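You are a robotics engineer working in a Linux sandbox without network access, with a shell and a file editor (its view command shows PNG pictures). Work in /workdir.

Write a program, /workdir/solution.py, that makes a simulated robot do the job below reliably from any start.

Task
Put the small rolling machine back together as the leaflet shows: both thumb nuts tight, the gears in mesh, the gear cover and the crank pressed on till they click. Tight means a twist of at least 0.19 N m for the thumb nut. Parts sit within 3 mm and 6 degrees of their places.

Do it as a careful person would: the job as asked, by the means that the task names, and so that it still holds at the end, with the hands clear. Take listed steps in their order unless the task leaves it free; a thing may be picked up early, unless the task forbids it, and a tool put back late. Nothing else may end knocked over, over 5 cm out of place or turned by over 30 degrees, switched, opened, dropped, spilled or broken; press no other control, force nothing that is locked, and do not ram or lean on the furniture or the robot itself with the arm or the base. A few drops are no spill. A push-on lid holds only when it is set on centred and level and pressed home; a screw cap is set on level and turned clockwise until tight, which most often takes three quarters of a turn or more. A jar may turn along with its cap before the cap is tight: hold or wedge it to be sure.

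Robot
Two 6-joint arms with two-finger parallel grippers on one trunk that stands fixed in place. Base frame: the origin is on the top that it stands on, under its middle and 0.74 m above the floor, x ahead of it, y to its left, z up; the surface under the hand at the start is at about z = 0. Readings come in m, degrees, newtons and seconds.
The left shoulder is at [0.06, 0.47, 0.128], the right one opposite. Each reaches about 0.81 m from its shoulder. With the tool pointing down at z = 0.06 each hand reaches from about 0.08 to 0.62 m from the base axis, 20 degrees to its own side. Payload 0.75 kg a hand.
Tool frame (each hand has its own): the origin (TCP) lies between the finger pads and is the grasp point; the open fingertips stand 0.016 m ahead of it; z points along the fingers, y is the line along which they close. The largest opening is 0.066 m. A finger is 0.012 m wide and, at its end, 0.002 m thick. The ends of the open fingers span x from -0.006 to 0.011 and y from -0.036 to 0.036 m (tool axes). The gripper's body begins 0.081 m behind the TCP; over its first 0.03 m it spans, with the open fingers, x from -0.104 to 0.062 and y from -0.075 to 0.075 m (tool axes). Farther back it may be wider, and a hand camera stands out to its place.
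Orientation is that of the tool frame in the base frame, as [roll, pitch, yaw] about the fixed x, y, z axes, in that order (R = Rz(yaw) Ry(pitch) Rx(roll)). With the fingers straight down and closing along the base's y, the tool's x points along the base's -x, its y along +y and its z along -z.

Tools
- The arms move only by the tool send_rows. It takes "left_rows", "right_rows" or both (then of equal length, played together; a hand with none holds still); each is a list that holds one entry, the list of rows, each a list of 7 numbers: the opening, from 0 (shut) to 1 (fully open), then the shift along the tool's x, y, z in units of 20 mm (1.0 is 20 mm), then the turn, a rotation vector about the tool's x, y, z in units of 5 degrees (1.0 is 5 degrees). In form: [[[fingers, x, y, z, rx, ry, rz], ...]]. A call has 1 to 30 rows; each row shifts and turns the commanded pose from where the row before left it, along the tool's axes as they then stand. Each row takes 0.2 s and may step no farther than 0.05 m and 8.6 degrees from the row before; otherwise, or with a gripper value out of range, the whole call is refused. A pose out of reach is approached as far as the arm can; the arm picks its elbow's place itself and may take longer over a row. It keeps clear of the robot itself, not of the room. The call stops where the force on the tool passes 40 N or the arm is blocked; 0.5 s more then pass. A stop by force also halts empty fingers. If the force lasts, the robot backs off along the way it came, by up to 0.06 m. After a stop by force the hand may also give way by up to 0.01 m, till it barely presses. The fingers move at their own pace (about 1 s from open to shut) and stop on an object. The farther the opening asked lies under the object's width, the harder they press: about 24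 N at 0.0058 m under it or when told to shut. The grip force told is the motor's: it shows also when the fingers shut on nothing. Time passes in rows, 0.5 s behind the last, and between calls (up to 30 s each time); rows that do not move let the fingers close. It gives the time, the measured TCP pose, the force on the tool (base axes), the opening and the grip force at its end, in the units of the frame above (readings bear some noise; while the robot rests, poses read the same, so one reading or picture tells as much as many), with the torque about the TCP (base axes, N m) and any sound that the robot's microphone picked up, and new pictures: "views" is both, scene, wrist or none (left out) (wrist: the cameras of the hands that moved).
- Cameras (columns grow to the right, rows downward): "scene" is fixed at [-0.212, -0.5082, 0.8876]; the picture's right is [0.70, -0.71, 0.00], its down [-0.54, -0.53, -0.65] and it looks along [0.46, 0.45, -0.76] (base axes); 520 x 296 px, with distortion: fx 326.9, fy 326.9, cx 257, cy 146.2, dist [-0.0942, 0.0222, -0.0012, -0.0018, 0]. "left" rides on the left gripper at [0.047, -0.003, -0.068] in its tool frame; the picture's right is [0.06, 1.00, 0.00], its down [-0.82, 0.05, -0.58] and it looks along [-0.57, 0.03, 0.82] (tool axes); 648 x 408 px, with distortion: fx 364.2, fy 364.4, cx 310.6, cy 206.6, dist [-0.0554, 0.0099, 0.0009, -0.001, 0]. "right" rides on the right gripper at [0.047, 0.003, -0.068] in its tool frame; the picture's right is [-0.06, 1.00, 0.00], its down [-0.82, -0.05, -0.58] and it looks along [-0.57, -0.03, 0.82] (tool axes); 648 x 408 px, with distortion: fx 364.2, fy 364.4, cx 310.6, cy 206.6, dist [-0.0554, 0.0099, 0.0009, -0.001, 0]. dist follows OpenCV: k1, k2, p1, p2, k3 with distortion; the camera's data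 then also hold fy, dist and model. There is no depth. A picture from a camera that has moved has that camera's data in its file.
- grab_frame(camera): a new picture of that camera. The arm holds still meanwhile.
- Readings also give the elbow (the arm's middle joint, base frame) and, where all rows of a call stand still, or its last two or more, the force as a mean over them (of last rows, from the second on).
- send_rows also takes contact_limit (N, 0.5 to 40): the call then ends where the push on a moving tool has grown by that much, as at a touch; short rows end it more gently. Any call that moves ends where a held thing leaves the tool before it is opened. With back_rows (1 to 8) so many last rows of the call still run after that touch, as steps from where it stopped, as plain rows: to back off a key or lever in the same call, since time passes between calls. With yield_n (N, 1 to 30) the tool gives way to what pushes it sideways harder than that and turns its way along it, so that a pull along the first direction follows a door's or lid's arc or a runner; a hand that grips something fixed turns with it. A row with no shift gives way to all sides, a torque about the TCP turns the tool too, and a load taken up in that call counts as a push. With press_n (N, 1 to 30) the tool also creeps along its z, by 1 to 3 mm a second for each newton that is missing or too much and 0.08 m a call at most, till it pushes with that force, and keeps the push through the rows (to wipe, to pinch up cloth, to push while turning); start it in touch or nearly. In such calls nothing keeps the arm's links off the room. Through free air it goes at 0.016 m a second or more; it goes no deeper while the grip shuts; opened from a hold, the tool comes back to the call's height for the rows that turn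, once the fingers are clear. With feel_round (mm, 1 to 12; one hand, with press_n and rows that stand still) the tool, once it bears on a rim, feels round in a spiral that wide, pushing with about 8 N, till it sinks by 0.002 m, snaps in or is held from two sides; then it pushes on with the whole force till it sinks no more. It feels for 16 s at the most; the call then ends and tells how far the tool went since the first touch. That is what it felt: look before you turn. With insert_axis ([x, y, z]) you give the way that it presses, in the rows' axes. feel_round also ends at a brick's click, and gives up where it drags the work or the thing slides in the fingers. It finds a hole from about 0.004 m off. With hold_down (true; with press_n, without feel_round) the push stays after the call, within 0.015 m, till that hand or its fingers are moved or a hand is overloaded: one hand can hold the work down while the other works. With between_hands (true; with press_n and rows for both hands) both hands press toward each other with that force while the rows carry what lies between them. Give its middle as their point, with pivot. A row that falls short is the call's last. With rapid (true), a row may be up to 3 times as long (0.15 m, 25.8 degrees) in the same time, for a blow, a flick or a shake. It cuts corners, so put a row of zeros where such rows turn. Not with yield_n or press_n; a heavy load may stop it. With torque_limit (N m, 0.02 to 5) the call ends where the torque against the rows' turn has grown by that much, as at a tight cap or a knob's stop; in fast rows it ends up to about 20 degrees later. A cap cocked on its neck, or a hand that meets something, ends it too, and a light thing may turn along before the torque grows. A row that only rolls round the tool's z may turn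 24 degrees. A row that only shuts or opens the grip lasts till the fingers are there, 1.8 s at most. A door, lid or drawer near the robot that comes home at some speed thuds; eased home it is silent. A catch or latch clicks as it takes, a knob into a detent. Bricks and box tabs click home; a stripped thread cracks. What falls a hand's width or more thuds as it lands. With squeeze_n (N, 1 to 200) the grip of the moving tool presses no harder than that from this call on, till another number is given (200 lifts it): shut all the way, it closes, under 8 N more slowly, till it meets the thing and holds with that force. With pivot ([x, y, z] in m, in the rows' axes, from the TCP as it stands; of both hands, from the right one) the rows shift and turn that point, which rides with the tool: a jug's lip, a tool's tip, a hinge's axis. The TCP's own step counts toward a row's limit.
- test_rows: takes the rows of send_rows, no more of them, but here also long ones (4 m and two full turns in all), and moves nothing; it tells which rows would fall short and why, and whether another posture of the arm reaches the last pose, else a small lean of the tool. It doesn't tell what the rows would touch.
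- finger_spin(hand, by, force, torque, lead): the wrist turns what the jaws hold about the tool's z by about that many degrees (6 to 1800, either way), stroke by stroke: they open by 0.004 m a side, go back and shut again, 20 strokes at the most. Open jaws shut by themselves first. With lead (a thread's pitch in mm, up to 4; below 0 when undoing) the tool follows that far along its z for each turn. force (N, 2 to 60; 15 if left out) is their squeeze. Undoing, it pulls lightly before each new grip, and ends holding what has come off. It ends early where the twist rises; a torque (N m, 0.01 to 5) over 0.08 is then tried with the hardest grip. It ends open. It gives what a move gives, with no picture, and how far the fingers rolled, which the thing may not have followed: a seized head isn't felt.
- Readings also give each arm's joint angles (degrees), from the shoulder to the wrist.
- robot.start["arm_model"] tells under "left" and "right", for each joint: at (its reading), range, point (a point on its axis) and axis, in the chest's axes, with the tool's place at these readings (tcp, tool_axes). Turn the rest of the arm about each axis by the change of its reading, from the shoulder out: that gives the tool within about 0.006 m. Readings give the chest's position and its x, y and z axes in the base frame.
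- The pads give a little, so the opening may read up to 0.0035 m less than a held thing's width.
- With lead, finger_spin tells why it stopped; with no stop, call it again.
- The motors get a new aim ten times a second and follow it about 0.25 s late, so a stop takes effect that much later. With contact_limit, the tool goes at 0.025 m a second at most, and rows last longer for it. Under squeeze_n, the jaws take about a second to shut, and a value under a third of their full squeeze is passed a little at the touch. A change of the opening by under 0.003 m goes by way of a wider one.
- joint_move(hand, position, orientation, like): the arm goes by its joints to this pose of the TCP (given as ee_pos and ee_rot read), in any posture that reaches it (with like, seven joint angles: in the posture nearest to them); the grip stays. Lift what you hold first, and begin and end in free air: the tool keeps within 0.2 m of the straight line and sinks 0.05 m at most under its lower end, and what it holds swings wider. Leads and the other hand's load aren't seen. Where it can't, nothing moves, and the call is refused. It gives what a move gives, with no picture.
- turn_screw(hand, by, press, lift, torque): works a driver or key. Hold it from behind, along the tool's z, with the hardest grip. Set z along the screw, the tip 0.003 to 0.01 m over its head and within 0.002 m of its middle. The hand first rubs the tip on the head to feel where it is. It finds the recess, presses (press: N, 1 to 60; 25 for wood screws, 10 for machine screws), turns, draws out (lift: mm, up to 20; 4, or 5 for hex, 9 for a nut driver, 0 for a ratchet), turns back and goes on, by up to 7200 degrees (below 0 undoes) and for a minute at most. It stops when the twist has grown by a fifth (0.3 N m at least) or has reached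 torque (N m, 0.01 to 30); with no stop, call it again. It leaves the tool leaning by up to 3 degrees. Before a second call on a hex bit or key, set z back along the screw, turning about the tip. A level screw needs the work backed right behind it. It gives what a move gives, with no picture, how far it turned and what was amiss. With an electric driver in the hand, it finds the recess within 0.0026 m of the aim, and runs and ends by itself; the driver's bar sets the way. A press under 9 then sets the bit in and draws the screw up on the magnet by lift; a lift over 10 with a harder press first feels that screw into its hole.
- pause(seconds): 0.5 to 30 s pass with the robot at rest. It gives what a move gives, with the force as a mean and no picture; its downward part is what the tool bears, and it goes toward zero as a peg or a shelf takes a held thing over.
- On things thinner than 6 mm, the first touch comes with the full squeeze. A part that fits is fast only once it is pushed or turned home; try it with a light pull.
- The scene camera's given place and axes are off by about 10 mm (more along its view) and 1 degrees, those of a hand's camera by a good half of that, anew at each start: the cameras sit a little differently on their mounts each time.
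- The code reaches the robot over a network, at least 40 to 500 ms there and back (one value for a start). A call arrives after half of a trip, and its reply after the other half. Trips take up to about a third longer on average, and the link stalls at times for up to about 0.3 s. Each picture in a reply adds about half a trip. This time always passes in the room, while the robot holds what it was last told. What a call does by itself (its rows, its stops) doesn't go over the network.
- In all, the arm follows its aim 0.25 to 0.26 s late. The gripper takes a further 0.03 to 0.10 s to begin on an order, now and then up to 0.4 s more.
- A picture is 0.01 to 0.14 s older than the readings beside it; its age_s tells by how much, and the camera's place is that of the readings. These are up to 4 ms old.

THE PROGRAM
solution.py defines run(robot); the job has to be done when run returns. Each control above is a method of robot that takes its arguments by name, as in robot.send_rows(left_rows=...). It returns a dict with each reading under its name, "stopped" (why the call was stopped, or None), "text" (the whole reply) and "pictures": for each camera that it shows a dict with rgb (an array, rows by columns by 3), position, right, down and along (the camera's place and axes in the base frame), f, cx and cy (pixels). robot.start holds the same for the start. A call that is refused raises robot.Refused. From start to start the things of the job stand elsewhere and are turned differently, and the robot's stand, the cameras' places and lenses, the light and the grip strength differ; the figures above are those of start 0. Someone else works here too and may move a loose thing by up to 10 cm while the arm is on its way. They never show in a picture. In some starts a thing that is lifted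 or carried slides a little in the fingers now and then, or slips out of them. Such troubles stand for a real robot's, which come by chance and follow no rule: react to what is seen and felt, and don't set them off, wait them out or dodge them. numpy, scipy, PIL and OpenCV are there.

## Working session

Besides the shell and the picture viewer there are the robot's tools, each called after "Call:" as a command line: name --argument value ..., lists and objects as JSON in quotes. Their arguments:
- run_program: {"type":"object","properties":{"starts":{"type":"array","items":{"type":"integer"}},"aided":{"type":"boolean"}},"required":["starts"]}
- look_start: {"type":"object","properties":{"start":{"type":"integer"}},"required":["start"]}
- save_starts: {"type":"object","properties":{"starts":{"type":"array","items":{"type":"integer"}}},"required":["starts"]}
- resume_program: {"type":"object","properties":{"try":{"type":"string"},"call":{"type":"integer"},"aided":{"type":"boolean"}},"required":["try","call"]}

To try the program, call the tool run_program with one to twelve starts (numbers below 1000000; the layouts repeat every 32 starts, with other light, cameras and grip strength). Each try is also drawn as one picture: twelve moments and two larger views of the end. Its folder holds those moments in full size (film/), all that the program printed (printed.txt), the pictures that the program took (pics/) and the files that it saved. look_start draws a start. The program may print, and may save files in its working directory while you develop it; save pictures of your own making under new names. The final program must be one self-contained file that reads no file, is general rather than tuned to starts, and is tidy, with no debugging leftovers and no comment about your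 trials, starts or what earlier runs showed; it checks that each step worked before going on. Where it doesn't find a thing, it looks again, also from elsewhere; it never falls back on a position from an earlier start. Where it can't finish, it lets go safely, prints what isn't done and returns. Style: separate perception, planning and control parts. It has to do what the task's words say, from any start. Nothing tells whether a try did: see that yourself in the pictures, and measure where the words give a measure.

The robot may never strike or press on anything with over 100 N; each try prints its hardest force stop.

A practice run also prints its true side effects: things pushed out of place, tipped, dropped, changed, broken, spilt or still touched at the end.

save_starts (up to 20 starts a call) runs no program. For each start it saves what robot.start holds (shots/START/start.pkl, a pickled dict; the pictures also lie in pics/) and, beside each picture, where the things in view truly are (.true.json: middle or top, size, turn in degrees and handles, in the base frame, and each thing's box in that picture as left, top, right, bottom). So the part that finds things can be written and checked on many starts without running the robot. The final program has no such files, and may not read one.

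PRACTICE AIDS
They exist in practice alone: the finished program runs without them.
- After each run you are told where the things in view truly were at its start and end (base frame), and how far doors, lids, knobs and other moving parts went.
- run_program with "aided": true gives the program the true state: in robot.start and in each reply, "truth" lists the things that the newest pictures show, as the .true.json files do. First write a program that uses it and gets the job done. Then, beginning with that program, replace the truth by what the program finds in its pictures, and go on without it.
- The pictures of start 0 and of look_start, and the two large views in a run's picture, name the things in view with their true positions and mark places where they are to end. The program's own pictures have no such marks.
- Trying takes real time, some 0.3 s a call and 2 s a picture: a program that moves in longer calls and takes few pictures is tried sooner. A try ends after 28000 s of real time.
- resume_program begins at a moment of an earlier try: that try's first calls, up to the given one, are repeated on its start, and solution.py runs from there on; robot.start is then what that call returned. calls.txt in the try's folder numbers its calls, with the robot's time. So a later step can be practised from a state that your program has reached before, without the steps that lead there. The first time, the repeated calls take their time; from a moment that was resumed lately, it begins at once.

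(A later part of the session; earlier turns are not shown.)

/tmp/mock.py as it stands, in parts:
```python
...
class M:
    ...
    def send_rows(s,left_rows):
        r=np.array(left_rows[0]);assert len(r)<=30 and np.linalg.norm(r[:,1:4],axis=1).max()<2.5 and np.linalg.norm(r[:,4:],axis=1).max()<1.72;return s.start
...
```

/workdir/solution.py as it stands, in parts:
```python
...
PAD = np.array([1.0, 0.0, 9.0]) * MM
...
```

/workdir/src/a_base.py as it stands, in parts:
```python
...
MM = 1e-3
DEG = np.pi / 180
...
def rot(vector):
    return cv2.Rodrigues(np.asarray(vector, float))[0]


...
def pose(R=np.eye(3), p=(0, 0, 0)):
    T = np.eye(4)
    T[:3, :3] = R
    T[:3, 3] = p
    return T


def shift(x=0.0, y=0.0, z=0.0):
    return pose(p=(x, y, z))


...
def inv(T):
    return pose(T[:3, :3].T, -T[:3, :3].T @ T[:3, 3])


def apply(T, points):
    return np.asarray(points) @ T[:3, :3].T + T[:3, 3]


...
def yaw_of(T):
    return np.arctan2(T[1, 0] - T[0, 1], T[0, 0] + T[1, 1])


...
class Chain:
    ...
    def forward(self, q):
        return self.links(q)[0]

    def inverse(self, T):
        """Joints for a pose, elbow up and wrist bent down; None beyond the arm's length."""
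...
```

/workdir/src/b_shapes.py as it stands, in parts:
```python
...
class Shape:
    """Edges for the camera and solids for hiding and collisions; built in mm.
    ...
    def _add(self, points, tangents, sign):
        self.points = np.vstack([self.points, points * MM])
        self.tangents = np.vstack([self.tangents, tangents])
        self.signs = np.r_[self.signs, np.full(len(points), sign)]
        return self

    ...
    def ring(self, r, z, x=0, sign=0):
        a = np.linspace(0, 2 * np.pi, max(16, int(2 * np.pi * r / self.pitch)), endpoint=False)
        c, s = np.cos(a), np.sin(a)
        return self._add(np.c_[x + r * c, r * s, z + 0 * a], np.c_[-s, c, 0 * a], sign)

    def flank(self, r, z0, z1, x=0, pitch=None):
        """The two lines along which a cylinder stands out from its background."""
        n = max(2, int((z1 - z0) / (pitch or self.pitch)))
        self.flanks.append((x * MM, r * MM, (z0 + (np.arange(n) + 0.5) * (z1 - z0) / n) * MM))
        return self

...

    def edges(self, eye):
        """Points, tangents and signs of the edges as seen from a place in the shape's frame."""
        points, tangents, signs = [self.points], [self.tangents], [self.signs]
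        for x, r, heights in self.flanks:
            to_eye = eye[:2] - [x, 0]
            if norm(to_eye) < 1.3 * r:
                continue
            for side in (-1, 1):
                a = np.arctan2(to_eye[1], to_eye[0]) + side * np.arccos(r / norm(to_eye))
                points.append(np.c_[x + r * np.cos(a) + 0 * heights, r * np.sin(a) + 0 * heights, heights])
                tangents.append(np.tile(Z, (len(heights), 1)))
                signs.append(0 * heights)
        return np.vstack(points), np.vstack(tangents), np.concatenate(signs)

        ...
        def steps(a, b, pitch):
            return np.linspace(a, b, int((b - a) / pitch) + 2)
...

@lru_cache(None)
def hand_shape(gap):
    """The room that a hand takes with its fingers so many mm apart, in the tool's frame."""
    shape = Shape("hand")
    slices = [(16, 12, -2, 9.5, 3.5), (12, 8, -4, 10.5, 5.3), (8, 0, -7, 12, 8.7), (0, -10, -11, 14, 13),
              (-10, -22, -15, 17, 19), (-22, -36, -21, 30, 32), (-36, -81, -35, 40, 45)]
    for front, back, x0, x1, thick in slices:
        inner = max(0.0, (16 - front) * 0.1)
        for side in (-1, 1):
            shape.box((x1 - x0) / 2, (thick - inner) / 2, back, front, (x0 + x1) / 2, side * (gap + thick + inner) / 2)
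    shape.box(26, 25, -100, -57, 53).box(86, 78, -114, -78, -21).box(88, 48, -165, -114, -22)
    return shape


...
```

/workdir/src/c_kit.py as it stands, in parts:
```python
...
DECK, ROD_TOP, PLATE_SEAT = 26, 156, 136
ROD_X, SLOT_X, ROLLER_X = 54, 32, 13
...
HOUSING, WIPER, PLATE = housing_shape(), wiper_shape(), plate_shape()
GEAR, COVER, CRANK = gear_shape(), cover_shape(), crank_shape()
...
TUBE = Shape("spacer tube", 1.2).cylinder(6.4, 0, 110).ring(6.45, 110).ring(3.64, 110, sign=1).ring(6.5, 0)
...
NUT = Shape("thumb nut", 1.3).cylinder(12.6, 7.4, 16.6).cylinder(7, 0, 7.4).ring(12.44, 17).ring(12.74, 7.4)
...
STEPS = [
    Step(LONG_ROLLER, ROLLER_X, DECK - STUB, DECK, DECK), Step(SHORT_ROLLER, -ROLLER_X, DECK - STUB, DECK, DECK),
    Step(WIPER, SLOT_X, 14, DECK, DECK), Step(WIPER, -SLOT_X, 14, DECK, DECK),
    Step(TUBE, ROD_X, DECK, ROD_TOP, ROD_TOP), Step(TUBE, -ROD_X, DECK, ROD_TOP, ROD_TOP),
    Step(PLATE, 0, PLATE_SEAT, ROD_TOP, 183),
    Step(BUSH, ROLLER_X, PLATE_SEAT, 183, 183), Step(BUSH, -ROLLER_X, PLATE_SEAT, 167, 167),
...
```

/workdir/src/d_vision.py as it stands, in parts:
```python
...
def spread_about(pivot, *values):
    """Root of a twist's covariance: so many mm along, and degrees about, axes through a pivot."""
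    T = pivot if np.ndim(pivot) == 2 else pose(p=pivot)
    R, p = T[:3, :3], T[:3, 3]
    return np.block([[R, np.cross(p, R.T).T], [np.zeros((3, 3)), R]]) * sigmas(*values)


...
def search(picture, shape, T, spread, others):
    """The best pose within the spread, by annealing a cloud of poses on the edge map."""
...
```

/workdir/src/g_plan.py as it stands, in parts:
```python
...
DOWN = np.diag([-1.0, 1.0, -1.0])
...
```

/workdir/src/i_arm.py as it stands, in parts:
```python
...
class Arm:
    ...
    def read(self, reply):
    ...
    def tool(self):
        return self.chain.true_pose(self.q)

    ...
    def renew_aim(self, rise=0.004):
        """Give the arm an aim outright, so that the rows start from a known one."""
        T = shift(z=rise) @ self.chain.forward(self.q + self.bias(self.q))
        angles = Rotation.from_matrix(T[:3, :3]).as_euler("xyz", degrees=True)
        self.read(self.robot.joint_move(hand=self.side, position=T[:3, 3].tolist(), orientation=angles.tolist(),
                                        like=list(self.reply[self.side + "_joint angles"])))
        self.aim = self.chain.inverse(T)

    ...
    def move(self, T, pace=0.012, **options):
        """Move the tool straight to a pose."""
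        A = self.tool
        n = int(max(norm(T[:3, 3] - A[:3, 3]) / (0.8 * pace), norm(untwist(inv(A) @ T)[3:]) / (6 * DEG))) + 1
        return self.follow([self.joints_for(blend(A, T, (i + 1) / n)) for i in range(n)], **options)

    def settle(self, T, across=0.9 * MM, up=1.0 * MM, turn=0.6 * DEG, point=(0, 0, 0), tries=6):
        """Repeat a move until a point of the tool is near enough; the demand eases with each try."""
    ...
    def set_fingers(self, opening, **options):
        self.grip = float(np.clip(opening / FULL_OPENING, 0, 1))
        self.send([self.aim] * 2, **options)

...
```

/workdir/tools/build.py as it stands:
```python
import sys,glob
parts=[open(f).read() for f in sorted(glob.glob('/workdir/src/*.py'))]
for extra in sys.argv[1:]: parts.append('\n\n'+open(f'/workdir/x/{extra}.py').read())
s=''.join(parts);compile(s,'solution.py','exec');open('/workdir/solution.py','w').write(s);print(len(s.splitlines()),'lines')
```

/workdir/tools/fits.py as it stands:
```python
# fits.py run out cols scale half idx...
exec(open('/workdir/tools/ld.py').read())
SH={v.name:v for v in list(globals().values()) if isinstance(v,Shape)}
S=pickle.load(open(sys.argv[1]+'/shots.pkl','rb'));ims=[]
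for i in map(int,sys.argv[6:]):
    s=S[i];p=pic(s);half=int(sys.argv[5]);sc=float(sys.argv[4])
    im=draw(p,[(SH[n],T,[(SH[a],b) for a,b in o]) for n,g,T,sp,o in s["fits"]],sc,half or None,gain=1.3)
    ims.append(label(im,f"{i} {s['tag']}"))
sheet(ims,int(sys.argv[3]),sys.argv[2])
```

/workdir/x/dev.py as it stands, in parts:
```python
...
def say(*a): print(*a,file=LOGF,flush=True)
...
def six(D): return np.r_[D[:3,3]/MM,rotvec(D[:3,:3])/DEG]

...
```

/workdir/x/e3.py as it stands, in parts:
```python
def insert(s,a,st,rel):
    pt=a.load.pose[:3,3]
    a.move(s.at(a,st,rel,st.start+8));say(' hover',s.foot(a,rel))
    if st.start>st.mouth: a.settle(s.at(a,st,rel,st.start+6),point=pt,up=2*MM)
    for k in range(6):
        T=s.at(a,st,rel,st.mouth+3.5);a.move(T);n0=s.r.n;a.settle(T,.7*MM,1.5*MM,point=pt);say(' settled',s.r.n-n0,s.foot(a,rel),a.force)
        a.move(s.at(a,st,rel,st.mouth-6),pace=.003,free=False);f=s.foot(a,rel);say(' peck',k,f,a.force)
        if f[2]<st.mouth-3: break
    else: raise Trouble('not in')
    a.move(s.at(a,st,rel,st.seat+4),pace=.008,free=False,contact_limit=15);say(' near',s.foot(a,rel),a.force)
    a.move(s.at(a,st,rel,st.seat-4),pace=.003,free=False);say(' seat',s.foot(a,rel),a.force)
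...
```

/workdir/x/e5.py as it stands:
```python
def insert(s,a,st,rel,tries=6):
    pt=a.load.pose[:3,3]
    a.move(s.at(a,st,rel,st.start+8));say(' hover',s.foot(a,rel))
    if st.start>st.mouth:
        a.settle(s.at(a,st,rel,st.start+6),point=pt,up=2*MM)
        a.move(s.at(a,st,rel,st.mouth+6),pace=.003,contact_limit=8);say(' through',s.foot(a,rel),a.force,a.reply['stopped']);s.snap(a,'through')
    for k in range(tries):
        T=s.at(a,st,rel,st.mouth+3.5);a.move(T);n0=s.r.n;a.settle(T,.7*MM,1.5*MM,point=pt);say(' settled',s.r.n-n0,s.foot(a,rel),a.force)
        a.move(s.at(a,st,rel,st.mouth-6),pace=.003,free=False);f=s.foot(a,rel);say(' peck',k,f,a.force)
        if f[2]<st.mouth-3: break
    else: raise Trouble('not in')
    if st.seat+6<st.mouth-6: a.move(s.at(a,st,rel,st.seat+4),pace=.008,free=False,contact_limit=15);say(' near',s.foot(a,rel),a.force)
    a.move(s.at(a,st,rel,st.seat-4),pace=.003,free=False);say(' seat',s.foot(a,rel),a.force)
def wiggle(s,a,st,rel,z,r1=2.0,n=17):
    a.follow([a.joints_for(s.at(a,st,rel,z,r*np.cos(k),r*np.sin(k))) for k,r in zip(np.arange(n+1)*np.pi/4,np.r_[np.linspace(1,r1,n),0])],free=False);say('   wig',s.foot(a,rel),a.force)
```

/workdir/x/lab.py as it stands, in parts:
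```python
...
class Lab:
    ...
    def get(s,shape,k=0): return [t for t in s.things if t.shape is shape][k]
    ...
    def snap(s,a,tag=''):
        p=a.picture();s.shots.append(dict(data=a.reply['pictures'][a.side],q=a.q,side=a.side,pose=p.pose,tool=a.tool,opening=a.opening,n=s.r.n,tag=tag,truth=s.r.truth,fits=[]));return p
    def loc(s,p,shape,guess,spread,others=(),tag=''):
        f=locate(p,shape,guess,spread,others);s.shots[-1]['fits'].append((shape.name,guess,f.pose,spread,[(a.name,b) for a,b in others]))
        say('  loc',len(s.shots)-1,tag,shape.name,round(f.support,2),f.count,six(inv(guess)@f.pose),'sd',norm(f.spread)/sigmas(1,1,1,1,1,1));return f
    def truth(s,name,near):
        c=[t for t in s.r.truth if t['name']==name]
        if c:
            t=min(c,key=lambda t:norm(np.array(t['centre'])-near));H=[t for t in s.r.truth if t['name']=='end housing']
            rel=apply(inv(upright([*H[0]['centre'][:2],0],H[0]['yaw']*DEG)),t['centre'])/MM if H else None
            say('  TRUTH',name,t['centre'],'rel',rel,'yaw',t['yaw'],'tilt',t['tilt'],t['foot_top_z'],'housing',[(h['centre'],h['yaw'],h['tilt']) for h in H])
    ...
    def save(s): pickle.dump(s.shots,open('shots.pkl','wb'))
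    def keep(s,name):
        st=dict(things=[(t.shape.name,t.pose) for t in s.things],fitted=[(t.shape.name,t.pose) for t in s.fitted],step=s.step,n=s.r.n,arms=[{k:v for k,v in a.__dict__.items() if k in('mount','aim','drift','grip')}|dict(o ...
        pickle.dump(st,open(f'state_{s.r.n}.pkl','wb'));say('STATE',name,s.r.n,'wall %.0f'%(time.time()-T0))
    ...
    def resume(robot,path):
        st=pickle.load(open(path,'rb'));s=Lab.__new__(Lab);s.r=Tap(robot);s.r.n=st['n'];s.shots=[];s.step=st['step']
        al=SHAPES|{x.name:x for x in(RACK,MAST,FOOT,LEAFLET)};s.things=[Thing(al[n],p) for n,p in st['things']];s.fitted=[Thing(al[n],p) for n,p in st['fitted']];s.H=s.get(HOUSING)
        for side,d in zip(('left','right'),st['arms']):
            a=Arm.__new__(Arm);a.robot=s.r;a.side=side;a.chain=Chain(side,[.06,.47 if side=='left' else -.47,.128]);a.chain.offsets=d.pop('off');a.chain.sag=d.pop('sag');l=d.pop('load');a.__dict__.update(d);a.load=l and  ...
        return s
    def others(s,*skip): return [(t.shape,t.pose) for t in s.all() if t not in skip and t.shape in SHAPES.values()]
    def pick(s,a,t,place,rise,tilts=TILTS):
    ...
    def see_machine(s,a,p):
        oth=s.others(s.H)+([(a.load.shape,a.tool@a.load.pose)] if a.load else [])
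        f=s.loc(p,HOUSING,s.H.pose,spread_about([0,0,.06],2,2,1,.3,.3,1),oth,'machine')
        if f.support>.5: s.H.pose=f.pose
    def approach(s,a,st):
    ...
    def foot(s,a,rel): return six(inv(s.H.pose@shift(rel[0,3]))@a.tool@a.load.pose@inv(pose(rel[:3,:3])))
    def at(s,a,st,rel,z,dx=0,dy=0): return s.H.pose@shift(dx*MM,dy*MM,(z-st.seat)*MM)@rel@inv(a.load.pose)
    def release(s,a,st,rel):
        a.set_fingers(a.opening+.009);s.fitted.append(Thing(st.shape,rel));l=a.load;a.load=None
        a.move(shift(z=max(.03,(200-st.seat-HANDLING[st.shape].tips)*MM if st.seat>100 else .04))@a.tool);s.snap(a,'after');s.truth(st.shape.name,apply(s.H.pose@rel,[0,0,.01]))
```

```bash
cd /workdir && python - <<'EOF'
import re
s=open('src/b_shapes.py').read()
s=s.replace('''    def edges(self, eye):''','''    def join(self, other, x, z, edges=True):
        """Take in another shape that stands at x and z."""
        offset = np.array([x, 0, z]) * MM
        self.cylinders += [c + offset[[0, 1, 2, 2]] for c in other.cylinders]
        self.boxes += [b + offset for b in other.boxes]
        if edges:
            self.flanks += [(fx + offset[0], r, heights + offset[2]) for fx, r, heights in other.flanks]
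            self._add((other.points + offset) / MM, other.tangents, other.signs)
        return self

    def edges(self, eye):''')
s=s.replace("self.signs = np.r_[self.signs, np.full(len(points), sign)]","self.signs = np.r_[self.signs, np.broadcast_to(sign, len(points))]")
open('src/b_shapes.py','w').write(s)
s=open('src/c_kit.py').read()
s+='''

@lru_cache(None)
def machine_shape(done):
    """The machine after so many steps."""
    shape = Shape("machine").join(HOUSING, 0, 0, done < 7)
    for step in STEPS[:done]:
        shape.join(step.shape, step.x, step.seat, done >= 7 and step.shape not in (GEAR, WIPER, TUBE))
    if done >= 7:
        for side in (-1, 1):
            shape.ring(2.5, ROD_TOP, side * ROD_X).flank(2.9, 143, ROD_TOP - 1, side * ROD_X, 2)
    return shape
'''
open('src/c_kit.py','w').write(s)
s=open('x/lab.py').read()
s=s.replace('''        oth=s.others(s.H)+([(a.load.shape,a.tool@a.load.pose)] if a.load else [])
        f=s.loc(p,HOUSING,s.H.pose,spread_about([0,0,.06],2,2,1,.3,.3,1),oth,'machine')''','''        oth=([(a.load.shape,a.tool@a.load.pose)] if a.load else [])
        f=s.loc(p,machine_shape(s.step),s.H.pose,spread_about([0,0,.06 if s.step<7 else .15],2,2,1,.3,.3,1),oth,'machine')''')
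s=s.replace("s.shots[-1]['fits'].append((shape.name,","s.shots[-1]['fits'].append((shape.name if shape.name!='machine' else s.step,")
open('x/lab.py','w').write(s)
s=open('tools/fits.py').read()
s=s.replace("S=pickle","SH|={k:machine_shape(k) for k in range(16)}\nS=pickle")
open('tools/fits.py','w').write(s)
s=open('x/e5.py').read()
s=s.replace("    a.move(s.at(a,st,rel,st.seat-4),pace=.003,free=False);say(' seat',s.foot(a,rel),a.force)\n","""    for k in range(6):
        a.move(s.at(a,st,rel,st.seat-4),pace=.003,free=False);f=s.foot(a,rel);say(' seat',f,a.force)
        if f[2]<st.seat+2.5: break
        T=s.at(a,st,rel,f[2]+2.5);a.move(T);a.settle(T,.6*MM,1.5*MM,point=pt,tries=3);say('  again',s.foot(a,rel))
""")
open('x/e5.py','w').write(s)
EOF
cat > x/e6.py <<'EOF'
def run(robot):
    s=Lab.resume(robot,'/workdir/runs/021_start17/state_235.pkl');L=a=s.L
    try:
        while s.step<9:
            s.keep(f'step {s.step}');st=STEPS[s.step]
            s.pick(L,s.get(st.shape),s.H.pose@shift(st.x*MM,0,st.seat*MM),(st.start-st.seat+8)*MM)
            s.keep('held')
            rel=s.approach(L,st);insert(s,L,st,rel);s.release(L,st,rel);s.step+=1
        s.keep('end');st=STEPS[s.step]
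        s.pick(L,s.get(st.shape,1),s.H.pose@shift(st.x*MM,0,st.seat*MM),(st.start-st.seat+8)*MM,[0]);s.keep('held')
    finally: s.save();print(time.time()-T0)
EOF
python tools/build.py dev lab e5 e6
```

```text
1243 lines
```

Call:
resume_program --try "021_start17" --call 235 --aided true

```text
start 17: the program ran to its end; ended at 502 s after 56 calls; force stops 0; side effects: roller nut1 is still touched; picture: runs/022_start17/film.png
truly, at the start (base frame, m): end housing middle [0.25, 0.141, 0.078], turned -95.0 degrees; long roller middle [0.36, 0.412, 0.093], turned -99.0 degrees; short roller middle [0.351, 0.353, 0.085], turned -99.0 degrees; side plate middle [0.344, -0.045, 0.015], turned -96.0 degrees; blue wiper middle [0.291, 0.422, 0.066], turned -99.0 degrees; spacer tube middle [0.342, 0.293, 0.075], turned -99.0 degrees; nylon bush middle [0.355, 0.114, 0.007], turned 180.0 degrees; brass gear middle [0.43, 0.116, 0.005], turned -71.0 degrees; blue wiper middle [0.282, 0.363, 0.066], turned -99.0 degrees; spacer tube middle [0.273, 0.304, 0.075], turned -99.0 degrees; nylon bush middle [0.377, 0.184, 0.007], turned 162.0 degrees; brass gear middle [0.34, -0.15, 0.005], turned 96.0 degrees; thumb nut middle [0.073, 0.179, 0.009], turned 47.0 degrees; thumb nut middle [0.212, -0.076, 0.009], turned 35.0 degrees; gear cover middle [0.091, -0.154, 0.013], turned 176.0 degrees; crank middle [0.132, 0.122, 0.018], turned -87.0 degrees
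truly, at the end (base frame, m): end housing middle [0.25, 0.14, 0.078], turned -95.0 degrees; side plate middle [0.25, 0.139, 0.139], turned -95.0 degrees; nylon bush middle [0.249, 0.127, 0.143], turned -95.0 degrees; brass gear middle [0.43, 0.116, 0.005], turned -71.0 degrees; nylon bush middle [0.252, 0.152, 0.143], turned -179.0 degrees; brass gear middle [0.34, -0.15, 0.005], turned 96.0 degrees; thumb nut middle [0.073, 0.179, 0.009], turned 47.0 degrees; thumb nut middle [0.21, -0.075, 0.031], turned 36.0 degrees; gear cover middle [0.091, -0.154, 0.013], turned 176.0 degrees; crank middle [0.132, 0.122, 0.018], turned -87.0 degrees; pine rest middle [0.344, -0.045, 0.006], turned -96.0 degrees; clear barrel middle [0.29, -0.46, 0.056], turned -90.0 degrees; teal end cap middle [0.27, -0.315, 0.008], turned 90.0 degrees; knurled head middle [0.28, -0.38, 0.011], turned -90.0 degrees; white piston middle [0.19, -0.34, 0.008], turned -90.0 degrees; brass die middle [0.19, -0.47, 0.006], turned -90.0 degrees
139.41303086280823
```

```bash
cd /workdir && cut -c1-200 runs/022_start17/log.txt; tail -5 runs/022_start17/printed.txt
```

```text
STATE step 7 235 wall 70
  loc 0 far nylon bush 0.93 99 [-4.43 -0.83 -1.31 -0.07 -0.01  0.  ] sd [0.18 0.19 0.55 0.28 0.28 0.  ]
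grip [ -2.75   0.    26.18   0.   156.     0.  ]
  loc 1 near nylon bush 0.98 98 [ 0.6  -0.45  0.67 -0.16  0.17 -0.02] sd [0.14 0.06 0.15 0.24 0.21 0.19]
pick nylon bush calls 3 err [-0.4   0.48 -0.35  0.19 -0.06  0.12] after [-0.23  0.47 -0.2   0.1  -0.17  0.12] open 0.0192 grip 28.8 F [ 1.2 -0.2  4.2]
  loc 2 hand nylon bush 0.84 71 [-0.37  0.05  0.13 -0.24  0.11  0.04] sd [0.27 0.07 0.19 0.27 0.32 0.48]
     in hand change [ 0.24  0.15 -0.25  0.2   0.11 -0.14] foot [ 0.29  0.05 -0.27]
STATE held 246 wall 83
  loc 3 hand nylon bush 0.89 70 [-0.06 -0.07  0.11  0.14  0.61 -0.02] sd [0.21 0.07 0.15 0.26 0.22 0.48]
     in hand change [-0.25 -0.14 -0.03 -0.11  0.61  0.08] foot [ 0.01 -0.07 -0.12]
  loc 3 machine machine 0.94 85 [ 2.46 -0.14  0.19 -0.25 -0.65 -0.17] sd [0.36 0.27 0.18 0.09 0.1  0.11]
 hover [ -0.87   0.15 193.36   0.41  -0.12   0.21]
 settled 0 [ -0.32  -0.39 187.32   0.23  -0.    -0.19] [ 0.  -0.7  1.4]
 peck 0 [  0.25  -0.35 176.87  -0.04   0.11  -0.23] [0.6 0.2 1.4]
 near [  0.29   0.39 140.22  -0.04   0.02  -0.11] [0.5 1.2 0.7]
 seat [  0.91   0.25 136.73   0.03  -0.48   0.02] [-0.9  4.5  9.5]
  TRUTH nylon bush [0.249, 0.127, 0.143] rel [ 13.04   0.14 143.  ] yaw -95.0 tilt 0 [0.137, 0.15] housing [([0.25, 0.14, 0.078], -95.0, 0)]
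STATE step 8 256 wall 100
  loc 5 far nylon bush 0.96 98 [-4.64 -1.86 -1.08 -0.08 -0.05  0.  ] sd [0.19 0.1  0.42 0.27 0.27 0.  ]
grip [ -1.42   2.47  24.39 150.08 -86.65  15.77]
  loc 6 near nylon bush 0.88 94 [ 0.29  0.03  0.09  0.   -0.08 -0.01] sd [0.07 0.08 0.2  0.29 0.29 0.2 ]
pick nylon bush calls 3 err [-0.29  0.15 -0.3  -0.06  0.05  0.13] after [-0.26  0.12  1.04 -0.08  0.05  0.23] open 0.0196 grip 29.3 F [ 0.4 -0.2  4.1]
  loc 7 hand nylon bush 0.87 70 [ 0.14 -0.08  0.22 -0.08  0.04  0.01] sd [0.08 0.1  0.15 0.41 0.35 0.5 ]
     in hand change [ 0.15 -0.11 -0.18 -0.07  0.05 -0.02] foot [ 0.18 -0.08 -0.18]
STATE held 267 wall 112
  loc 8 hand nylon bush 0.9 70 [ 0.01 -0.16  0.15 -0.56 -0.13  0.02] sd [0.08 0.08 0.15 0.38 0.34 0.5 ]
     in hand change [-0.05  0.01 -0.13 -0.16  0.55 -0.05] foot [ 0.18  0.07 -0.11]
  loc 8 machine machine 0.88 141 [ 0.2  -0.06  0.28 -0.05 -0.1   0.15] sd [0.17 0.18 0.1  0.06 0.06 0.04]
 hover [  0.3    0.68 175.11  -0.07   0.11  -0.05]
 settled 2 [ -0.28  -0.5  171.31   0.05   0.03  -0.18] [ 0.2  0.8 -0.3]
 peck 0 [  0.8   -0.68 161.28   0.01  -0.28  -0.19] [ 1.  -0.1  1.8]
 near [  0.56  -0.13 139.97   0.22  -0.35   0.02] [-0.3  0.3  0.5]
 seat [  0.46  -0.02 136.37   0.24  -0.45   0.01] [-0.4 -0.8  9.4]
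  TRUTH nylon bush [0.252, 0.152, 0.143] rel [-12.13   0.95 143.  ] yaw -179.0 tilt 0 [0.137, 0.15] housing [([0.25, 0.14, 0.078], -95.0, 0)]
STATE end 279 wall 129
  loc 10 far thumb nut 0.88 109 [ 3.22 -3.14 -2.65  0.31 -0.05  0.  ] sd [0.08 0.14 0.27 0.25 0.26 0.  ]
grip [ -0.26  -0.97  23.5  142.8  109.58   0.  ]
  loc 11 near thumb nut 0.82 107 [-0.03  0.59  0.59  0.29  0.08 -0.  ] sd [0.08 0.1  0.16 0.24 0.26 0.2 ]
pick thumb nut calls 4 err [ 0.34 -0.53 -0.65  0.    0.07 -0.  ] after [ 0.22 -0.47 -0.85 -0.    0.07 -0.  ] open 0.0229 grip 29.3 F [-1.2  2.7  0.2]
  loc 12 hand thumb nut 0.85 74 [-0.06  0.05  0.75  0.69 -0.24 -0.  ] sd [0.08 0.11 0.12 0.25 0.28 0.5 ]
     in hand change [-0.27 -0.1  -0.74 -0.05  0.72  0.  ] foot [ 0.04 -0.07 -0.75]
STATE held 291 wall 139
139.41303086280823
```

```bash
cd /workdir && cat > x/e7.py <<'EOF'
def spin(s,a,st,rel,**k):
    t=a.reply['clock'];a.read(s.r.finger_spin(hand=a.side,**k));a.aim=a.q
    say(' spin',k,'dt',a.reply['clock']-t,s.foot(a,rel),a.force,a.reply[a.side+'_wrist_torque'],a.opening,a.q/DEG,'wall',time.time()-T0)
    a.grip=a.opening/.066
def run(robot):
    s=Lab.resume(robot,'/workdir/runs/022_start17/state_291.pkl');L=a=s.L
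    try:
        st=STEPS[s.step];say(a.tool[:3,3],(a.tool@a.load.pose)[:3,3]);rel=s.approach(a,st);pt=a.load.pose[:3,3]
        T=s.at(a,st,rel,st.mouth+3.5);a.move(T);a.settle(T,.6*MM,1.5*MM,point=pt);say('settled',s.foot(a,rel),a.force,a.q/DEG)
        for z in(153,150,147):
            a.move(s.at(a,st,rel,z),pace=.002,free=False);say('  down',z,s.foot(a,rel),a.force)
            if s.foot(a,rel)[2]>z+2: break
        s.snap(a);s.truth('thumb nut',a.tool[:3,3]);s.keep('on')
        for k in range(4):
            spin(s,a,st,rel,by=1080,lead=1,torque=.25)
            a.read(s.r.grab_frame(camera='left'));s.r.truth=a.reply.get('truth',s.r.truth);s.truth('thumb nut',a.tool[:3,3])
    finally: s.save();print(time.time()-T0)
EOF
python tools/build.py dev lab e5 e7
```

```text
1249 lines
```

Call:
resume_program --try "022_start17" --call 291 --aided true

```text
start 17: the program crashed; ended at 579 s after 11 calls; force stops 0; side effects: roller drive is still touched; picture: runs/023_start17/film.png
truly, at the start (base frame, m): end housing middle [0.25, 0.141, 0.078], turned -95.0 degrees; long roller middle [0.36, 0.412, 0.093], turned -99.0 degrees; short roller middle [0.351, 0.353, 0.085], turned -99.0 degrees; side plate middle [0.344, -0.045, 0.015], turned -96.0 degrees; blue wiper middle [0.291, 0.422, 0.066], turned -99.0 degrees; spacer tube middle [0.342, 0.293, 0.075], turned -99.0 degrees; nylon bush middle [0.355, 0.114, 0.007], turned 180.0 degrees; brass gear middle [0.43, 0.116, 0.005], turned -71.0 degrees; blue wiper middle [0.282, 0.363, 0.066], turned -99.0 degrees; spacer tube middle [0.273, 0.304, 0.075], turned -99.0 degrees; nylon bush middle [0.377, 0.184, 0.007], turned 162.0 degrees; brass gear middle [0.34, -0.15, 0.005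], turned 96.0 degrees; thumb nut middle [0.073, 0.179, 0.009], turned 47.0 degrees; thumb nut middle [0.212, -0.076, 0.009], turned 35.0 degrees; gear cover middle [0.091, -0.154, 0.013], turned 176.0 degrees; crank middle [0.132, 0.122, 0.018], turned -87.0 degrees
truly, at the end (base frame, m): end housing middle [0.247, 0.139, 0.078], turned -97.0 degrees; long roller middle [0.246, 0.127, 0.099], turned 133.0 degrees; side plate middle [0.248, 0.14, 0.139], turned -97.0 degrees; spacer tube middle [0.24, 0.086, 0.081], turned 10.0 degrees; brass gear middle [0.34, -0.15, 0.005], turned 96.0 degrees; thumb nut middle [0.073, 0.179, 0.009], turned 47.0 degrees; thumb nut middle [0.24, 0.086, 0.154], turned 75.0 degrees; gear cover middle [0.091, -0.154, 0.013], turned 176.0 degrees; crank middle [0.132, 0.122, 0.018], turned -87.0 degrees; clear barrel middle [0.29, -0.46, 0.056], turned -90.0 degrees; pine rest middle [0.344, -0.045, 0.006], turned -96.0 degrees; knurled head middle [0.28, -0.38, 0.011], turned -90.0 degrees; teal end cap middle [0.27, -0.315, 0.008], turned 90.0 degrees; brass die middle [0.19, -0.47, 0.006], turned -90.0 degrees; seal ring middle [0.19, -0.405, 0.004], turned -90.0 degrees; white piston middle [0.19, -0.34, 0.008], turned -90.0 degrees
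142.83292150497437
Traceback (most recent call last):
  File "solution.py", line 1248, in run
    a.read(s.r.grab_frame(camera='left'));s.r.truth=a.reply.get('truth',s.r.truth);s.truth('thumb nut',a.tool[:3,3])
    ~~~~~~^^^^^^^^^^^^^^^^^^^^^^^^^^^^^^^
  File "solution.py", line 976, in read
    R = Rotation.from_euler("xyz", reply[self.side + "_ee_rot"], degrees=True).as_matrix()
                                   ~~~~~^^^^^^^^^^^^^^^^^^^^^^^
KeyError: 'left_ee_rot'
```

```bash
cd /workdir && cut -c1-500 runs/023_start17/log.txt; tail -5 runs/023_start17/printed.txt
```

```text
[ 0.22 -0.08  0.05] [ 0.22 -0.07  0.02]
  loc 0 hand thumb nut 0.94 74 [ 0.29  0.99 -2.4   0.21 -0.41 -0.  ] sd [0.08 0.1  0.12 0.26 0.29 0.5 ]
     in hand change [ 0.93 -0.12  2.39 -0.34  0.31  0.01] foot [1.06 0.02 2.39]
  loc 0 machine machine 0.86 49 [-0.32 -0.41  0.29  0.08 -0.08  0.39] sd [0.67 0.61 0.32 0.24 0.26 0.13]
settled [ -0.34  -0.61 160.37   0.11  -0.1   -0.11] [-0.5  2.  -0.8] [63.3  12.4  81.77  1.46 85.02 -3.73]
  down 153 [ -0.28  -0.63 153.46   0.02  -0.15  -0.03] [-0.4  0.2  1.5]
  down 150 [  0.31  -0.36 148.86   0.07  -0.24  -0.04] [0.2 1.2 0.7]
  down 147 [  0.55   0.11 148.26   0.16  -0.19  -0.04] [0.7 1.3 1.1]
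  TRUTH thumb nut [0.245, 0.086, 0.158] rel [ 54.23  -0.27 158.  ] yaw 41.0 tilt 2 [0.149, 0.167] housing [([0.25, 0.14, 0.078], -95.0, 0)]
STATE on 300 wall 71
   # 301 finger_spin fingers rolled: 1050.0 | strokes: 7
 spin {'by': 1080, 'lead': 1, 'torque': 0.25} dt 64.0 [   2.21   -4.52  136.02    2.35   -0.82 -147.9 ] [-1.5  1.  -1.4] [-0.05, -0.05, 0.02] 0.037 [  63.65   12.79   85.9     2.3    81.08 -151.39] wall 141.67491245269775
   # 302 grab_frame taken
    ~~~~~~^^^^^^^^^^^^^^^^^^^^^^^^^^^^^^^
  File "solution.py", line 976, in read
    R = Rotation.from_euler("xyz", reply[self.side + "_ee_rot"], degrees=True).as_matrix()
                                   ~~~~~^^^^^^^^^^^^^^^^^^^^^^^
KeyError: 'left_ee_rot'
```

```bash
cd /workdir
cat > x/e7.py <<'EOF'
def roll(s,a,ang,step=22*DEG,**k):
    n=int(abs(ang)/step)+1;t=a.reply['clock'];q0=a.q
    a.read(s.r.send_rows(**{a.side+'_rows':[[[a.grip,0,0,0,0,0,ang/n/(5*DEG)]]*n]},**k))
    a.aim=a.q if a.reply['stopped'] else a.aim-np.eye(6)[5]*ang*a.chain.sign
    say('  roll',round(ang/DEG),'dt %.1f'%(a.reply['clock']-t),'dq',(a.q-q0)/DEG,'lead',(a.aim-a.q)/DEG,'p',apply(inv(s.H.pose),a.tool[:3,3])/MM,a.force,a.reply[a.side+'_wrist_torque'],a.opening,a.reply['stopped'])
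def run(robot):
    s=Lab.resume(robot,'/workdir/runs/023_start17/state_300.pkl');L=a=s.L
    try:
        st=STEPS[s.step];a.load=None;foot=149
        roll(s,a,140*DEG,torque_limit=.25)
        for k in range(11):
            a.set_fingers(.030);roll(s,a,(a.q[5]-145*DEG))
            p=s.snap(a);f=s.loc(p,NUT,s.H.pose@shift(.054,0,foot*MM),spread_about([0,0,0],1.5,1.5,1,.3,.3,0));s.truth('thumb nut',a.tool[:3,3]);say('   foot z',f.pose[2,3]/MM)
            foot=max(142,foot-.8)
            T=pose(rot(yaw_of(a.tool@pose(DOWN))*Z)@DOWN,[*f.pose[:2,3],(foot+9.5+16)*MM]);a.settle(T,.6*MM,1.2*MM,point=PAD,tries=3);say('   err',six(inv(T)@a.tool))
            a.set_fingers(0);roll(s,a,290*DEG,torque_limit=.25)
            if a.reply['stopped']: s.keep('stop');break
        a.set_fingers(.030);s.snap(a);s.truth('thumb nut',a.tool[:3,3])
    finally: s.save();print(time.time()-T0)
EOF
python tools/build.py dev lab e5 e7
```

```text
1251 lines
```

Call:
resume_program --try "023_start17" --call 300 --aided true

```text
start 17: the program ran to its end; ended at 617 s after 56 calls; force stops 0; side effects: none; picture: runs/024_start17/film.png
truly, at the start (base frame, m): end housing middle [0.25, 0.141, 0.078], turned -95.0 degrees; long roller middle [0.36, 0.412, 0.093], turned -99.0 degrees; short roller middle [0.351, 0.353, 0.085], turned -99.0 degrees; side plate middle [0.344, -0.045, 0.015], turned -96.0 degrees; blue wiper middle [0.291, 0.422, 0.066], turned -99.0 degrees; spacer tube middle [0.342, 0.293, 0.075], turned -99.0 degrees; nylon bush middle [0.355, 0.114, 0.007], turned 180.0 degrees; brass gear middle [0.43, 0.116, 0.005], turned -71.0 degrees; blue wiper middle [0.282, 0.363, 0.066], turned -99.0 degrees; spacer tube middle [0.273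, 0.304, 0.075], turned -99.0 degrees; nylon bush middle [0.377, 0.184, 0.007], turned 162.0 degrees; brass gear middle [0.34, -0.15, 0.005], turned 96.0 degrees; thumb nut middle [0.073, 0.179, 0.009], turned 47.0 degrees; thumb nut middle [0.212, -0.076, 0.009], turned 35.0 degrees; gear cover middle [0.091, -0.154, 0.013], turned 176.0 degrees; crank middle [0.132, 0.122, 0.018], turned -87.0 degrees
truly, at the end (base frame, m): end housing middle [0.25, 0.139, 0.078], turned -98.0 degrees; long roller middle [0.248, 0.126, 0.099], turned 139.0 degrees; short roller middle [0.252, 0.151, 0.091], turned -172.0 degrees; side plate middle [0.25, 0.138, 0.139], turned -98.0 degrees; brass gear middle [0.43, 0.116, 0.005], turned -71.0 degrees; brass gear middle [0.34, -0.15, 0.005], turned 96.0 degrees; thumb nut middle [0.073, 0.179, 0.009], turned 47.0 degrees; thumb nut middle [0.243, 0.085, 0.15], turned -25.0 degrees; gear cover middle [0.091, -0.154, 0.013], turned 176.0 degrees; crank middle [0.132, 0.122, 0.018], turned -87.0 degrees; clear barrel middle [0.29, -0.46, 0.056], turned -90.0 degrees; pine rest middle [0.344, -0.045, 0.006], turned -96.0 degrees; knurled head middle [0.28, -0.38, 0.011], turned -90.0 degrees; teal end cap middle [0.27, -0.315, 0.008], turned 90.0 degrees; brass die middle [0.19, -0.47, 0.006], turned -90.0 degrees; seal ring middle [0.19, -0.405, 0.004], turned -90.0 degrees
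112.67958998680115
```

```bash
cd /workdir && cut -c1-260 runs/024_start17/log.txt; tail -5 runs/024_start17/printed.txt
```

```text
  roll 140 dt 2.2 dq [   0.16    0.21    0.07    0.18    0.65 -139.33] lead [-0.14 -0.47 -0.54 -0.17 -0.72 -0.71] p [ 54.46  -1.66 172.14] [-3.7  4.1  6.7] [0.25, 0.07, 0.07] 0.0229 None
  roll -289 dt 3.4 dq [ -0.02   0.05   0.1   -0.14   0.02 288.18] lead [-0.11 -0.49 -0.69  0.06  0.05  0.4 ] p [ 55.7    0.35 171.27] [ 0.2 -0.5  0.6] [0.03, -0.03, -0.05] 0.03 None
  loc 0  thumb nut 0.69 107 [ 1.38  0.27 -1.57  0.04  0.08  0.  ] sd [0.12 0.06 0.13 0.21 0.23 0.  ]
  TRUTH thumb nut [0.245, 0.085, 0.156] rel [ 54.08  -0.17 156.  ] yaw -97.0 tilt 0 [0.148, 0.165] housing [([0.248, 0.139, 0.078], -93.0, 0)]
   foot z 148.14045316263412
   err [ 0.07  0.7   0.67 -0.21  0.07 -0.02]
  roll 290 dt 3.4 dq [  -0.09    0.07    0.03    0.08   -0.07 -289.5 ] lead [-0.32 -0.27 -1.3  -0.07  0.22 -1.06] p [ 55.5    0.42 172.  ] [-2.9  3.1 -0.4] [0.14, -0.03, 0.04] 0.0229 None
  roll -290 dt 3.6 dq [ -0.02   0.17  -0.19  -0.05  -0.11 289.18] lead [-0.29 -0.45 -1.07 -0.09  0.35  0.7 ] p [ 56.72   1.32 171.79] [ 0.3  1.2 -0.6] [-0.01, -0.05, -0.01] 0.03 None
  loc 1  thumb nut 0.79 104 [ 0.92  0.06 -2.88  0.   -0.33 -0.  ] sd [0.1  0.06 0.12 0.23 0.19 0.  ]
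  TRUTH thumb nut [0.245, 0.085, 0.155] rel [ 54.08  -0.17 155.  ] yaw -27.0 tilt 0 [0.147, 0.164] housing [([0.248, 0.139, 0.078], -93.0, 0)]
   foot z 146.02274102751386
   err [-0.17 -0.25  0.76  0.   -0.13  0.1 ]
  roll 290 dt 3.5 dq [   0.29   -0.09    0.28   -0.22   -0.25 -288.99] lead [ 0.02 -1.22 -0.83  0.03  0.51 -1.08] p [ 55.47  -1.4  170.64] [ 1.1 -3.2 -0.5] [-0.25, 0.02, 0.04] 0.0229 None
  roll -290 dt 3.5 dq [  0.02  -0.05  -0.03  -0.12  -0.15 289.34] lead [-0.   -1.17 -0.74  0.01  0.2   0.4 ] p [ 54.92  -1.95 171.53] [0.9 0.1 0.1] [0.03, 0.05, 0.01] 0.03 None
  loc 2  thumb nut 0.78 103 [ 1.01 -0.69 -2.82  0.01 -0.34  0.  ] sd [0.09 0.06 0.12 0.22 0.19 0.  ]
  TRUTH thumb nut [0.244, 0.085, 0.155] rel [ 54.08   0.77 155.  ] yaw 44.0 tilt 0 [0.146, 0.163] housing [([0.247, 0.139, 0.078], -94.0, 0)]
   foot z 145.28569361760094
   err [ 0.18 -0.45 -0.25  0.09  0.17  0.01]
  roll 290 dt 3.5 dq [  -0.01    0.08   -0.04   -0.02    0.21 -289.4 ] lead [-0.24 -0.77 -1.02 -0.18  0.17 -0.91] p [ 55.01  -0.92 171.22] [-1.3 -1.5  0.3] [0.1, -0.05, 0.05] 0.0229 None
  roll -291 dt 3.4 dq [ -0.02   0.01  -0.1   -0.06  -0.02 289.99] lead [-0.22 -0.71 -0.99  0.08  0.28  0.24] p [ 54.93   0.17 171.84] [ 0.1  0.3 -0.8] [0.0, 0.03, -0.03] 0.03 None
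  loc 3  thumb nut 0.76 103 [ 0.86 -0.7  -2.73  0.05 -0.17  0.  ] sd [0.1  0.06 0.12 0.22 0.2  0.  ]
  TRUTH thumb nut [0.244, 0.085, 0.154] rel [ 54.08   0.77 154.  ] yaw 116.0 tilt 0 [0.145, 0.162] housing [([0.247, 0.139, 0.078], -94.0, 0)]
   foot z 144.5721178863999
   err [ 0.72  0.29 -0.45  0.19  0.08  0.  ]
  roll 290 dt 3.5 dq [   0.02   -0.04    0.17    0.31   -0.1  -289.21] lead [ 0.23 -0.67 -0.65 -0.09  0.27 -1.  ] p [ 56.03  -2.35 170.32] [ 0.9 -4.   0.8] [0.06, 0.03, 0.04] 0.0229 None
  roll -290 dt 3.5 dq [  0.12  -0.01   0.01  -0.19   0.02 289.04] lead [ 0.07 -0.7  -0.63  0.12  0.11  0.21] p [ 55.89  -2.97 170.22] [-0.1 -1.   0.8] [0.04, 0.03, -0.03] 0.03 None
  loc 4  thumb nut 0.71 107 [ 1.93 -2.55 -1.66  0.03  0.27  0.  ] sd [0.11 0.06 0.13 0.22 0.22 0.  ]
  TRUTH thumb nut [0.242, 0.084, 0.153] rel [ 54.22  -1.22 153.  ] yaw -173.0 tilt 0 [0.144, 0.161] housing [([0.247, 0.138, 0.078], -94.0, 0)]
   foot z 144.8550676873592
   err [-0.38  0.41 -0.44 -0.   -0.04 -0.  ]
  roll 290 dt 3.5 dq [   0.07    0.07    0.06    0.1     0.03 -289.24] lead [ 0.01 -0.73 -0.74  0.09  0.16 -1.14] p [ 55.93  -3.57 169.41] [0.8 0.9 0.1] [-0.06, -0.02, 0.03] 0.0229 None
  roll -290 dt 3.4 dq [ -0.02   0.02  -0.01   0.04   0.21 289.08] lead [ 0.03 -0.75 -0.7  -0.04  0.12  0.3 ] p [ 56.15  -3.86 169.4 ] [ 0.7 -1.9  0.7] [0.04, 0.0, -0.02] 0.03 None
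  loc 5  thumb nut 0.65 104 [ 2.21 -3.   -1.8   0.04  0.25 -0.  ] sd [0.12 0.06 0.13 0.21 0.22 0.  ]
  TRUTH thumb nut [0.242, 0.084, 0.152] rel [ 54.14   0.72 152.  ] yaw -101.0 tilt 0 [0.144, 0.161] housing [([0.246, 0.138, 0.078], -95.0, 0)]
   foot z 143.92295228526865
   err [-0.15  0.21 -0.34 -0.   -0.03 -0.1 ]
  roll 290 dt 3.5 dq [   0.05    0.06    0.02   -0.09   -0.04 -288.84] lead [-0.14 -0.73 -0.94  0.03  0.13 -1.49] p [ 56.31  -3.24 168.82] [-0.6 -1.  -0.5] [-0.03, 0.03, 0.07] 0.0229 None
  roll -290 dt 3.5 dq [  0.03  -0.02  -0.03  -0.19   0.   288.86] lead [-0.14 -0.74 -0.85  0.09  0.07  0.04] p [ 56.4   -3.04 169.23] [-0.7  0.6 -0.6] [-0.02, -0.01, -0.01] 0.03 None
  loc 6  thumb nut 0.78 108 [ 1.39 -3.19 -2.93 -0.08 -0.17 -0.  ] sd [0.1  0.06 0.12 0.22 0.2  0.  ]
  TRUTH thumb nut [0.242, 0.084, 0.151] rel [ 54.14   0.72 151.  ] yaw -29.0 tilt 0 [0.143, 0.16] housing [([0.246, 0.138, 0.078], -95.0, 0)]
   foot z 141.98977333353568
   err [ 0.13 -0.16  0.66  0.   -0.14 -0.1 ]
  roll 290 dt 3.5 dq [  -0.14   -0.06    0.17    0.38   -0.14 -289.08] lead [-0.29 -1.34 -0.47 -0.22  0.26 -1.22] p [ 55.7   -3.58 167.2 ] [ 0.4 -3.3 -0.7] [0.1, 0.04, 0.06] 0.0229 None
  roll -290 dt 3.5 dq [ -0.12  -0.07   0.04   0.12   0.14 289.37] lead [-0.21 -1.24 -0.55 -0.05  0.17  0.14] p [ 54.55  -2.96 167.52] [ 0.9 -3.3  0.9] [0.03, 0.0, 0.0] 0.03 None
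  loc 7  thumb nut 0.71 107 [ 2.26 -3.25 -1.48 -0.04 -0.01  0.  ] sd [0.11 0.06 0.12 0.21 0.22 0.  ]
  TRUTH thumb nut [0.242, 0.084, 0.151] rel [ 54.14   0.72 151.  ] yaw 43.0 tilt 0 [0.142, 0.159] housing [([0.246, 0.138, 0.078], -95.0, 0)]
   foot z 142.64675072418092
   err [-0.61  0.11 -0.03 -0.11  0.07 -0.3 ]
   # 354 send_rows stopped in row 5 (left hand): the torque grew by the amount asked; the commanded pose is now the measured one
  roll 290 dt 1.7 dq [  0.11   0.25  -0.37   0.16   0.65 -73.22] lead [0. 0. 0. 0. 0. 0.] p [ 56.14  -4.96 167.48] [-0.7  0.7  0.8] [0.0, 0.01, -0.21] 0.0229 stopped in row 5 (left hand): the torque grew by the amount asked; the commanded pose is now the measu
STATE stop 354 wall 111
  TRUTH thumb nut [0.243, 0.085, 0.15] rel [ 54.45   0.58 150.  ] yaw -25.0 tilt 0 [0.142, 0.159] housing [([0.25, 0.139, 0.078], -98.0, 0)]
112.67958998680115
```

```bash
cd /workdir && sed -n 1,5p x/e7.py >> x/e5.py && cat > x/e7.py <<'EOF'
def run(robot):
    s=Lab.resume(robot,'/workdir/runs/024_start17/state_354.pkl');L=a=s.L
    try:
        st=STEPS[s.step]
        a.set_fingers(.030);a.renew_aim(.001);roll(s,a,-100*DEG)
        p=s.snap(a);f=s.loc(p,NUT,s.H.pose@shift(.054,0,.142),spread_about([0,0,0],3,3,1,.3,.3,0));s.truth('thumb nut',a.tool[:3,3])
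        T=pose(rot(yaw_of(a.tool@pose(DOWN))*Z)@DOWN,[*f.pose[:2,3],(142+9.5+16)*MM]);a.settle(T,.6*MM,1.2*MM,point=PAD,tries=3)
        a.set_fingers(0)
        for k in range(7):
            roll(s,a,3*DEG);s.snap(a);s.truth('thumb nut',a.tool[:3,3])
        a.read(s.r.send_rows(left_rows=[[[0,0,0,.2,0,0,0]]*2]));say('press',a.force);a.aim=a.chain.inverse(a.chain.forward(a.aim)@shift(z=.008))
        for k in range(7):
            roll(s,a,3*DEG);s.snap(a);s.truth('thumb nut',a.tool[:3,3])
        a.read(s.r.send_rows(left_rows=[[[0,0,0,.2,0,0,0]]*2]));say('press',a.force);a.aim=a.chain.inverse(a.chain.forward(a.aim)@shift(z=.008))
        for k in range(7):
            roll(s,a,3*DEG);s.snap(a);s.truth('thumb nut',a.tool[:3,3])
    finally: s.save();print(time.time()-T0)
EOF
python tools/build.py dev lab e5 e7
```

```text
1254 lines
```

Call:
resume_program --try "024_start17" --call 354 --aided true

```text
start 17: the program crashed; ended at 619 s after 4 calls; force stops 0; side effects: roller nut1 is still touched; picture: runs/025_start17/film.png
truly, at the start (base frame, m): end housing middle [0.25, 0.141, 0.078], turned -95.0 degrees; long roller middle [0.36, 0.412, 0.093], turned -99.0 degrees; short roller middle [0.351, 0.353, 0.085], turned -99.0 degrees; side plate middle [0.344, -0.045, 0.015], turned -96.0 degrees; blue wiper middle [0.291, 0.422, 0.066], turned -99.0 degrees; spacer tube middle [0.342, 0.293, 0.075], turned -99.0 degrees; nylon bush middle [0.355, 0.114, 0.007], turned 180.0 degrees; brass gear middle [0.43, 0.116, 0.005], turned -71.0 degrees; blue wiper middle [0.282, 0.363, 0.066], turned -99.0 degrees; spacer tube middle [0.273, 0.304, 0.075], turned -99.0 degrees; nylon bush middle [0.377, 0.184, 0.007], turned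 162.0 degrees; brass gear middle [0.34, -0.15, 0.005], turned 96.0 degrees; thumb nut middle [0.073, 0.179, 0.009], turned 47.0 degrees; thumb nut middle [0.212, -0.076, 0.009], turned 35.0 degrees; gear cover middle [0.091, -0.154, 0.013], turned 176.0 degrees; crank middle [0.132, 0.122, 0.018], turned -87.0 degrees
truly, at the end (base frame, m): end housing middle [0.25, 0.139, 0.078], turned -98.0 degrees; long roller middle [0.248, 0.126, 0.099], turned 139.0 degrees; short roller middle [0.252, 0.151, 0.091], turned -172.0 degrees; side plate middle [0.25, 0.138, 0.139], turned -98.0 degrees; spacer tube middle [0.243, 0.085, 0.081], turned 10.0 degrees; nylon bush middle [0.248, 0.126, 0.143], turned -99.0 degrees; nylon bush middle [0.252, 0.151, 0.143], turned 156.0 degrees; brass gear middle [0.34, -0.15, 0.005], turned 96.0 degrees; thumb nut middle [0.073, 0.179, 0.009], turned 47.0 degrees; thumb nut middle [0.243, 0.085, 0.15], turned -25.0 degrees; gear cover middle [0.091, -0.154, 0.013], turned 176.0 degrees; crank middle [0.132, 0.122, 0.018], turned -87.0 degrees; clear barrel middle [0.29, -0.46, 0.056], turned -90.0 degrees; pine rest middle [0.344, -0.045, 0.006], turned -96.0 degrees; knurled head middle [0.28, -0.38, 0.011], turned -90.0 degrees; teal end cap middle [0.27, -0.315, 0.008], turned 90.0 degrees
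90.06513214111328
Traceback (most recent call last):
  File "solution.py", line 1244, in run
    T=pose(rot(yaw_of(a.tool@pose(DOWN))*Z)@DOWN,[*f.pose[:2,3],(142+9.5+16)*MM]);a.settle(T,.6*MM,1.2*MM,point=PAD,tries=3)
                                                                                  ~~~~~~~~^^^^^^^^^^^^^^^^^^^^^^^^^^^^^^^^^^
  File "solution.py", line 1064, in settle
    self.follow([self.joints_for(T)])
                 ~~~~~~~~~~~~~~~^^^
  File "solution.py", line 1048, in joints_for
    raise Trouble("a pose is out of reach")
<run_path>.Trouble: a pose is out of reach
```

```bash
cd /workdir && python - <<'EOF'
import re
for l in open('runs/025_start17/log.txt'):
    l=l.rstrip()
    if 'TRUTH' in l: print('      ',re.search(r'yaw \S+',l)[0],l[l.index('housing'):])
    elif 'roll' in l: print(re.sub(r'\s+',' ',l)[:200])
    else: print(l[:200])
EOF
```

```text
 roll -100 dt 1.7 dq [ 0.03 -0.02 -0.27 -0.22 0.27 99.18] lead [-0.01 -0.68 -0.88 0.15 0.01 0.5 ] p [ 56.02 -4.67 168.99] [-0.7 1.9 -1.2] [-0.03, -0.04, 0.02] 0.03 None
  loc 0  thumb nut 0.71 99 [ 0.09 -2.38 -1.81  0.1  -0.1  -0.  ] sd [0.11 0.08 0.15 0.24 0.21 0.  ]
       yaw -25.0 housing [([0.25, 0.139, 0.078], -98.0, 0)]
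```

```bash
cd /workdir && sed -i 's/roll(s,a,-100\*DEG)/roll(s,a,-20*DEG)/' x/e7.py && python tools/build.py dev lab e5 e7; cat > tools/sl.py <<'EOF'
import re,sys
for l in open(sys.argv[1]+'/log.txt'):
    l=re.sub(r'\s+',' ',l.rstrip()).replace('[ ','[').replace(' ]',']')
    print(l[:int(sys.argv[2]) if len(sys.argv)>2 else 200])
EOF
```

```text
1254 lines
```

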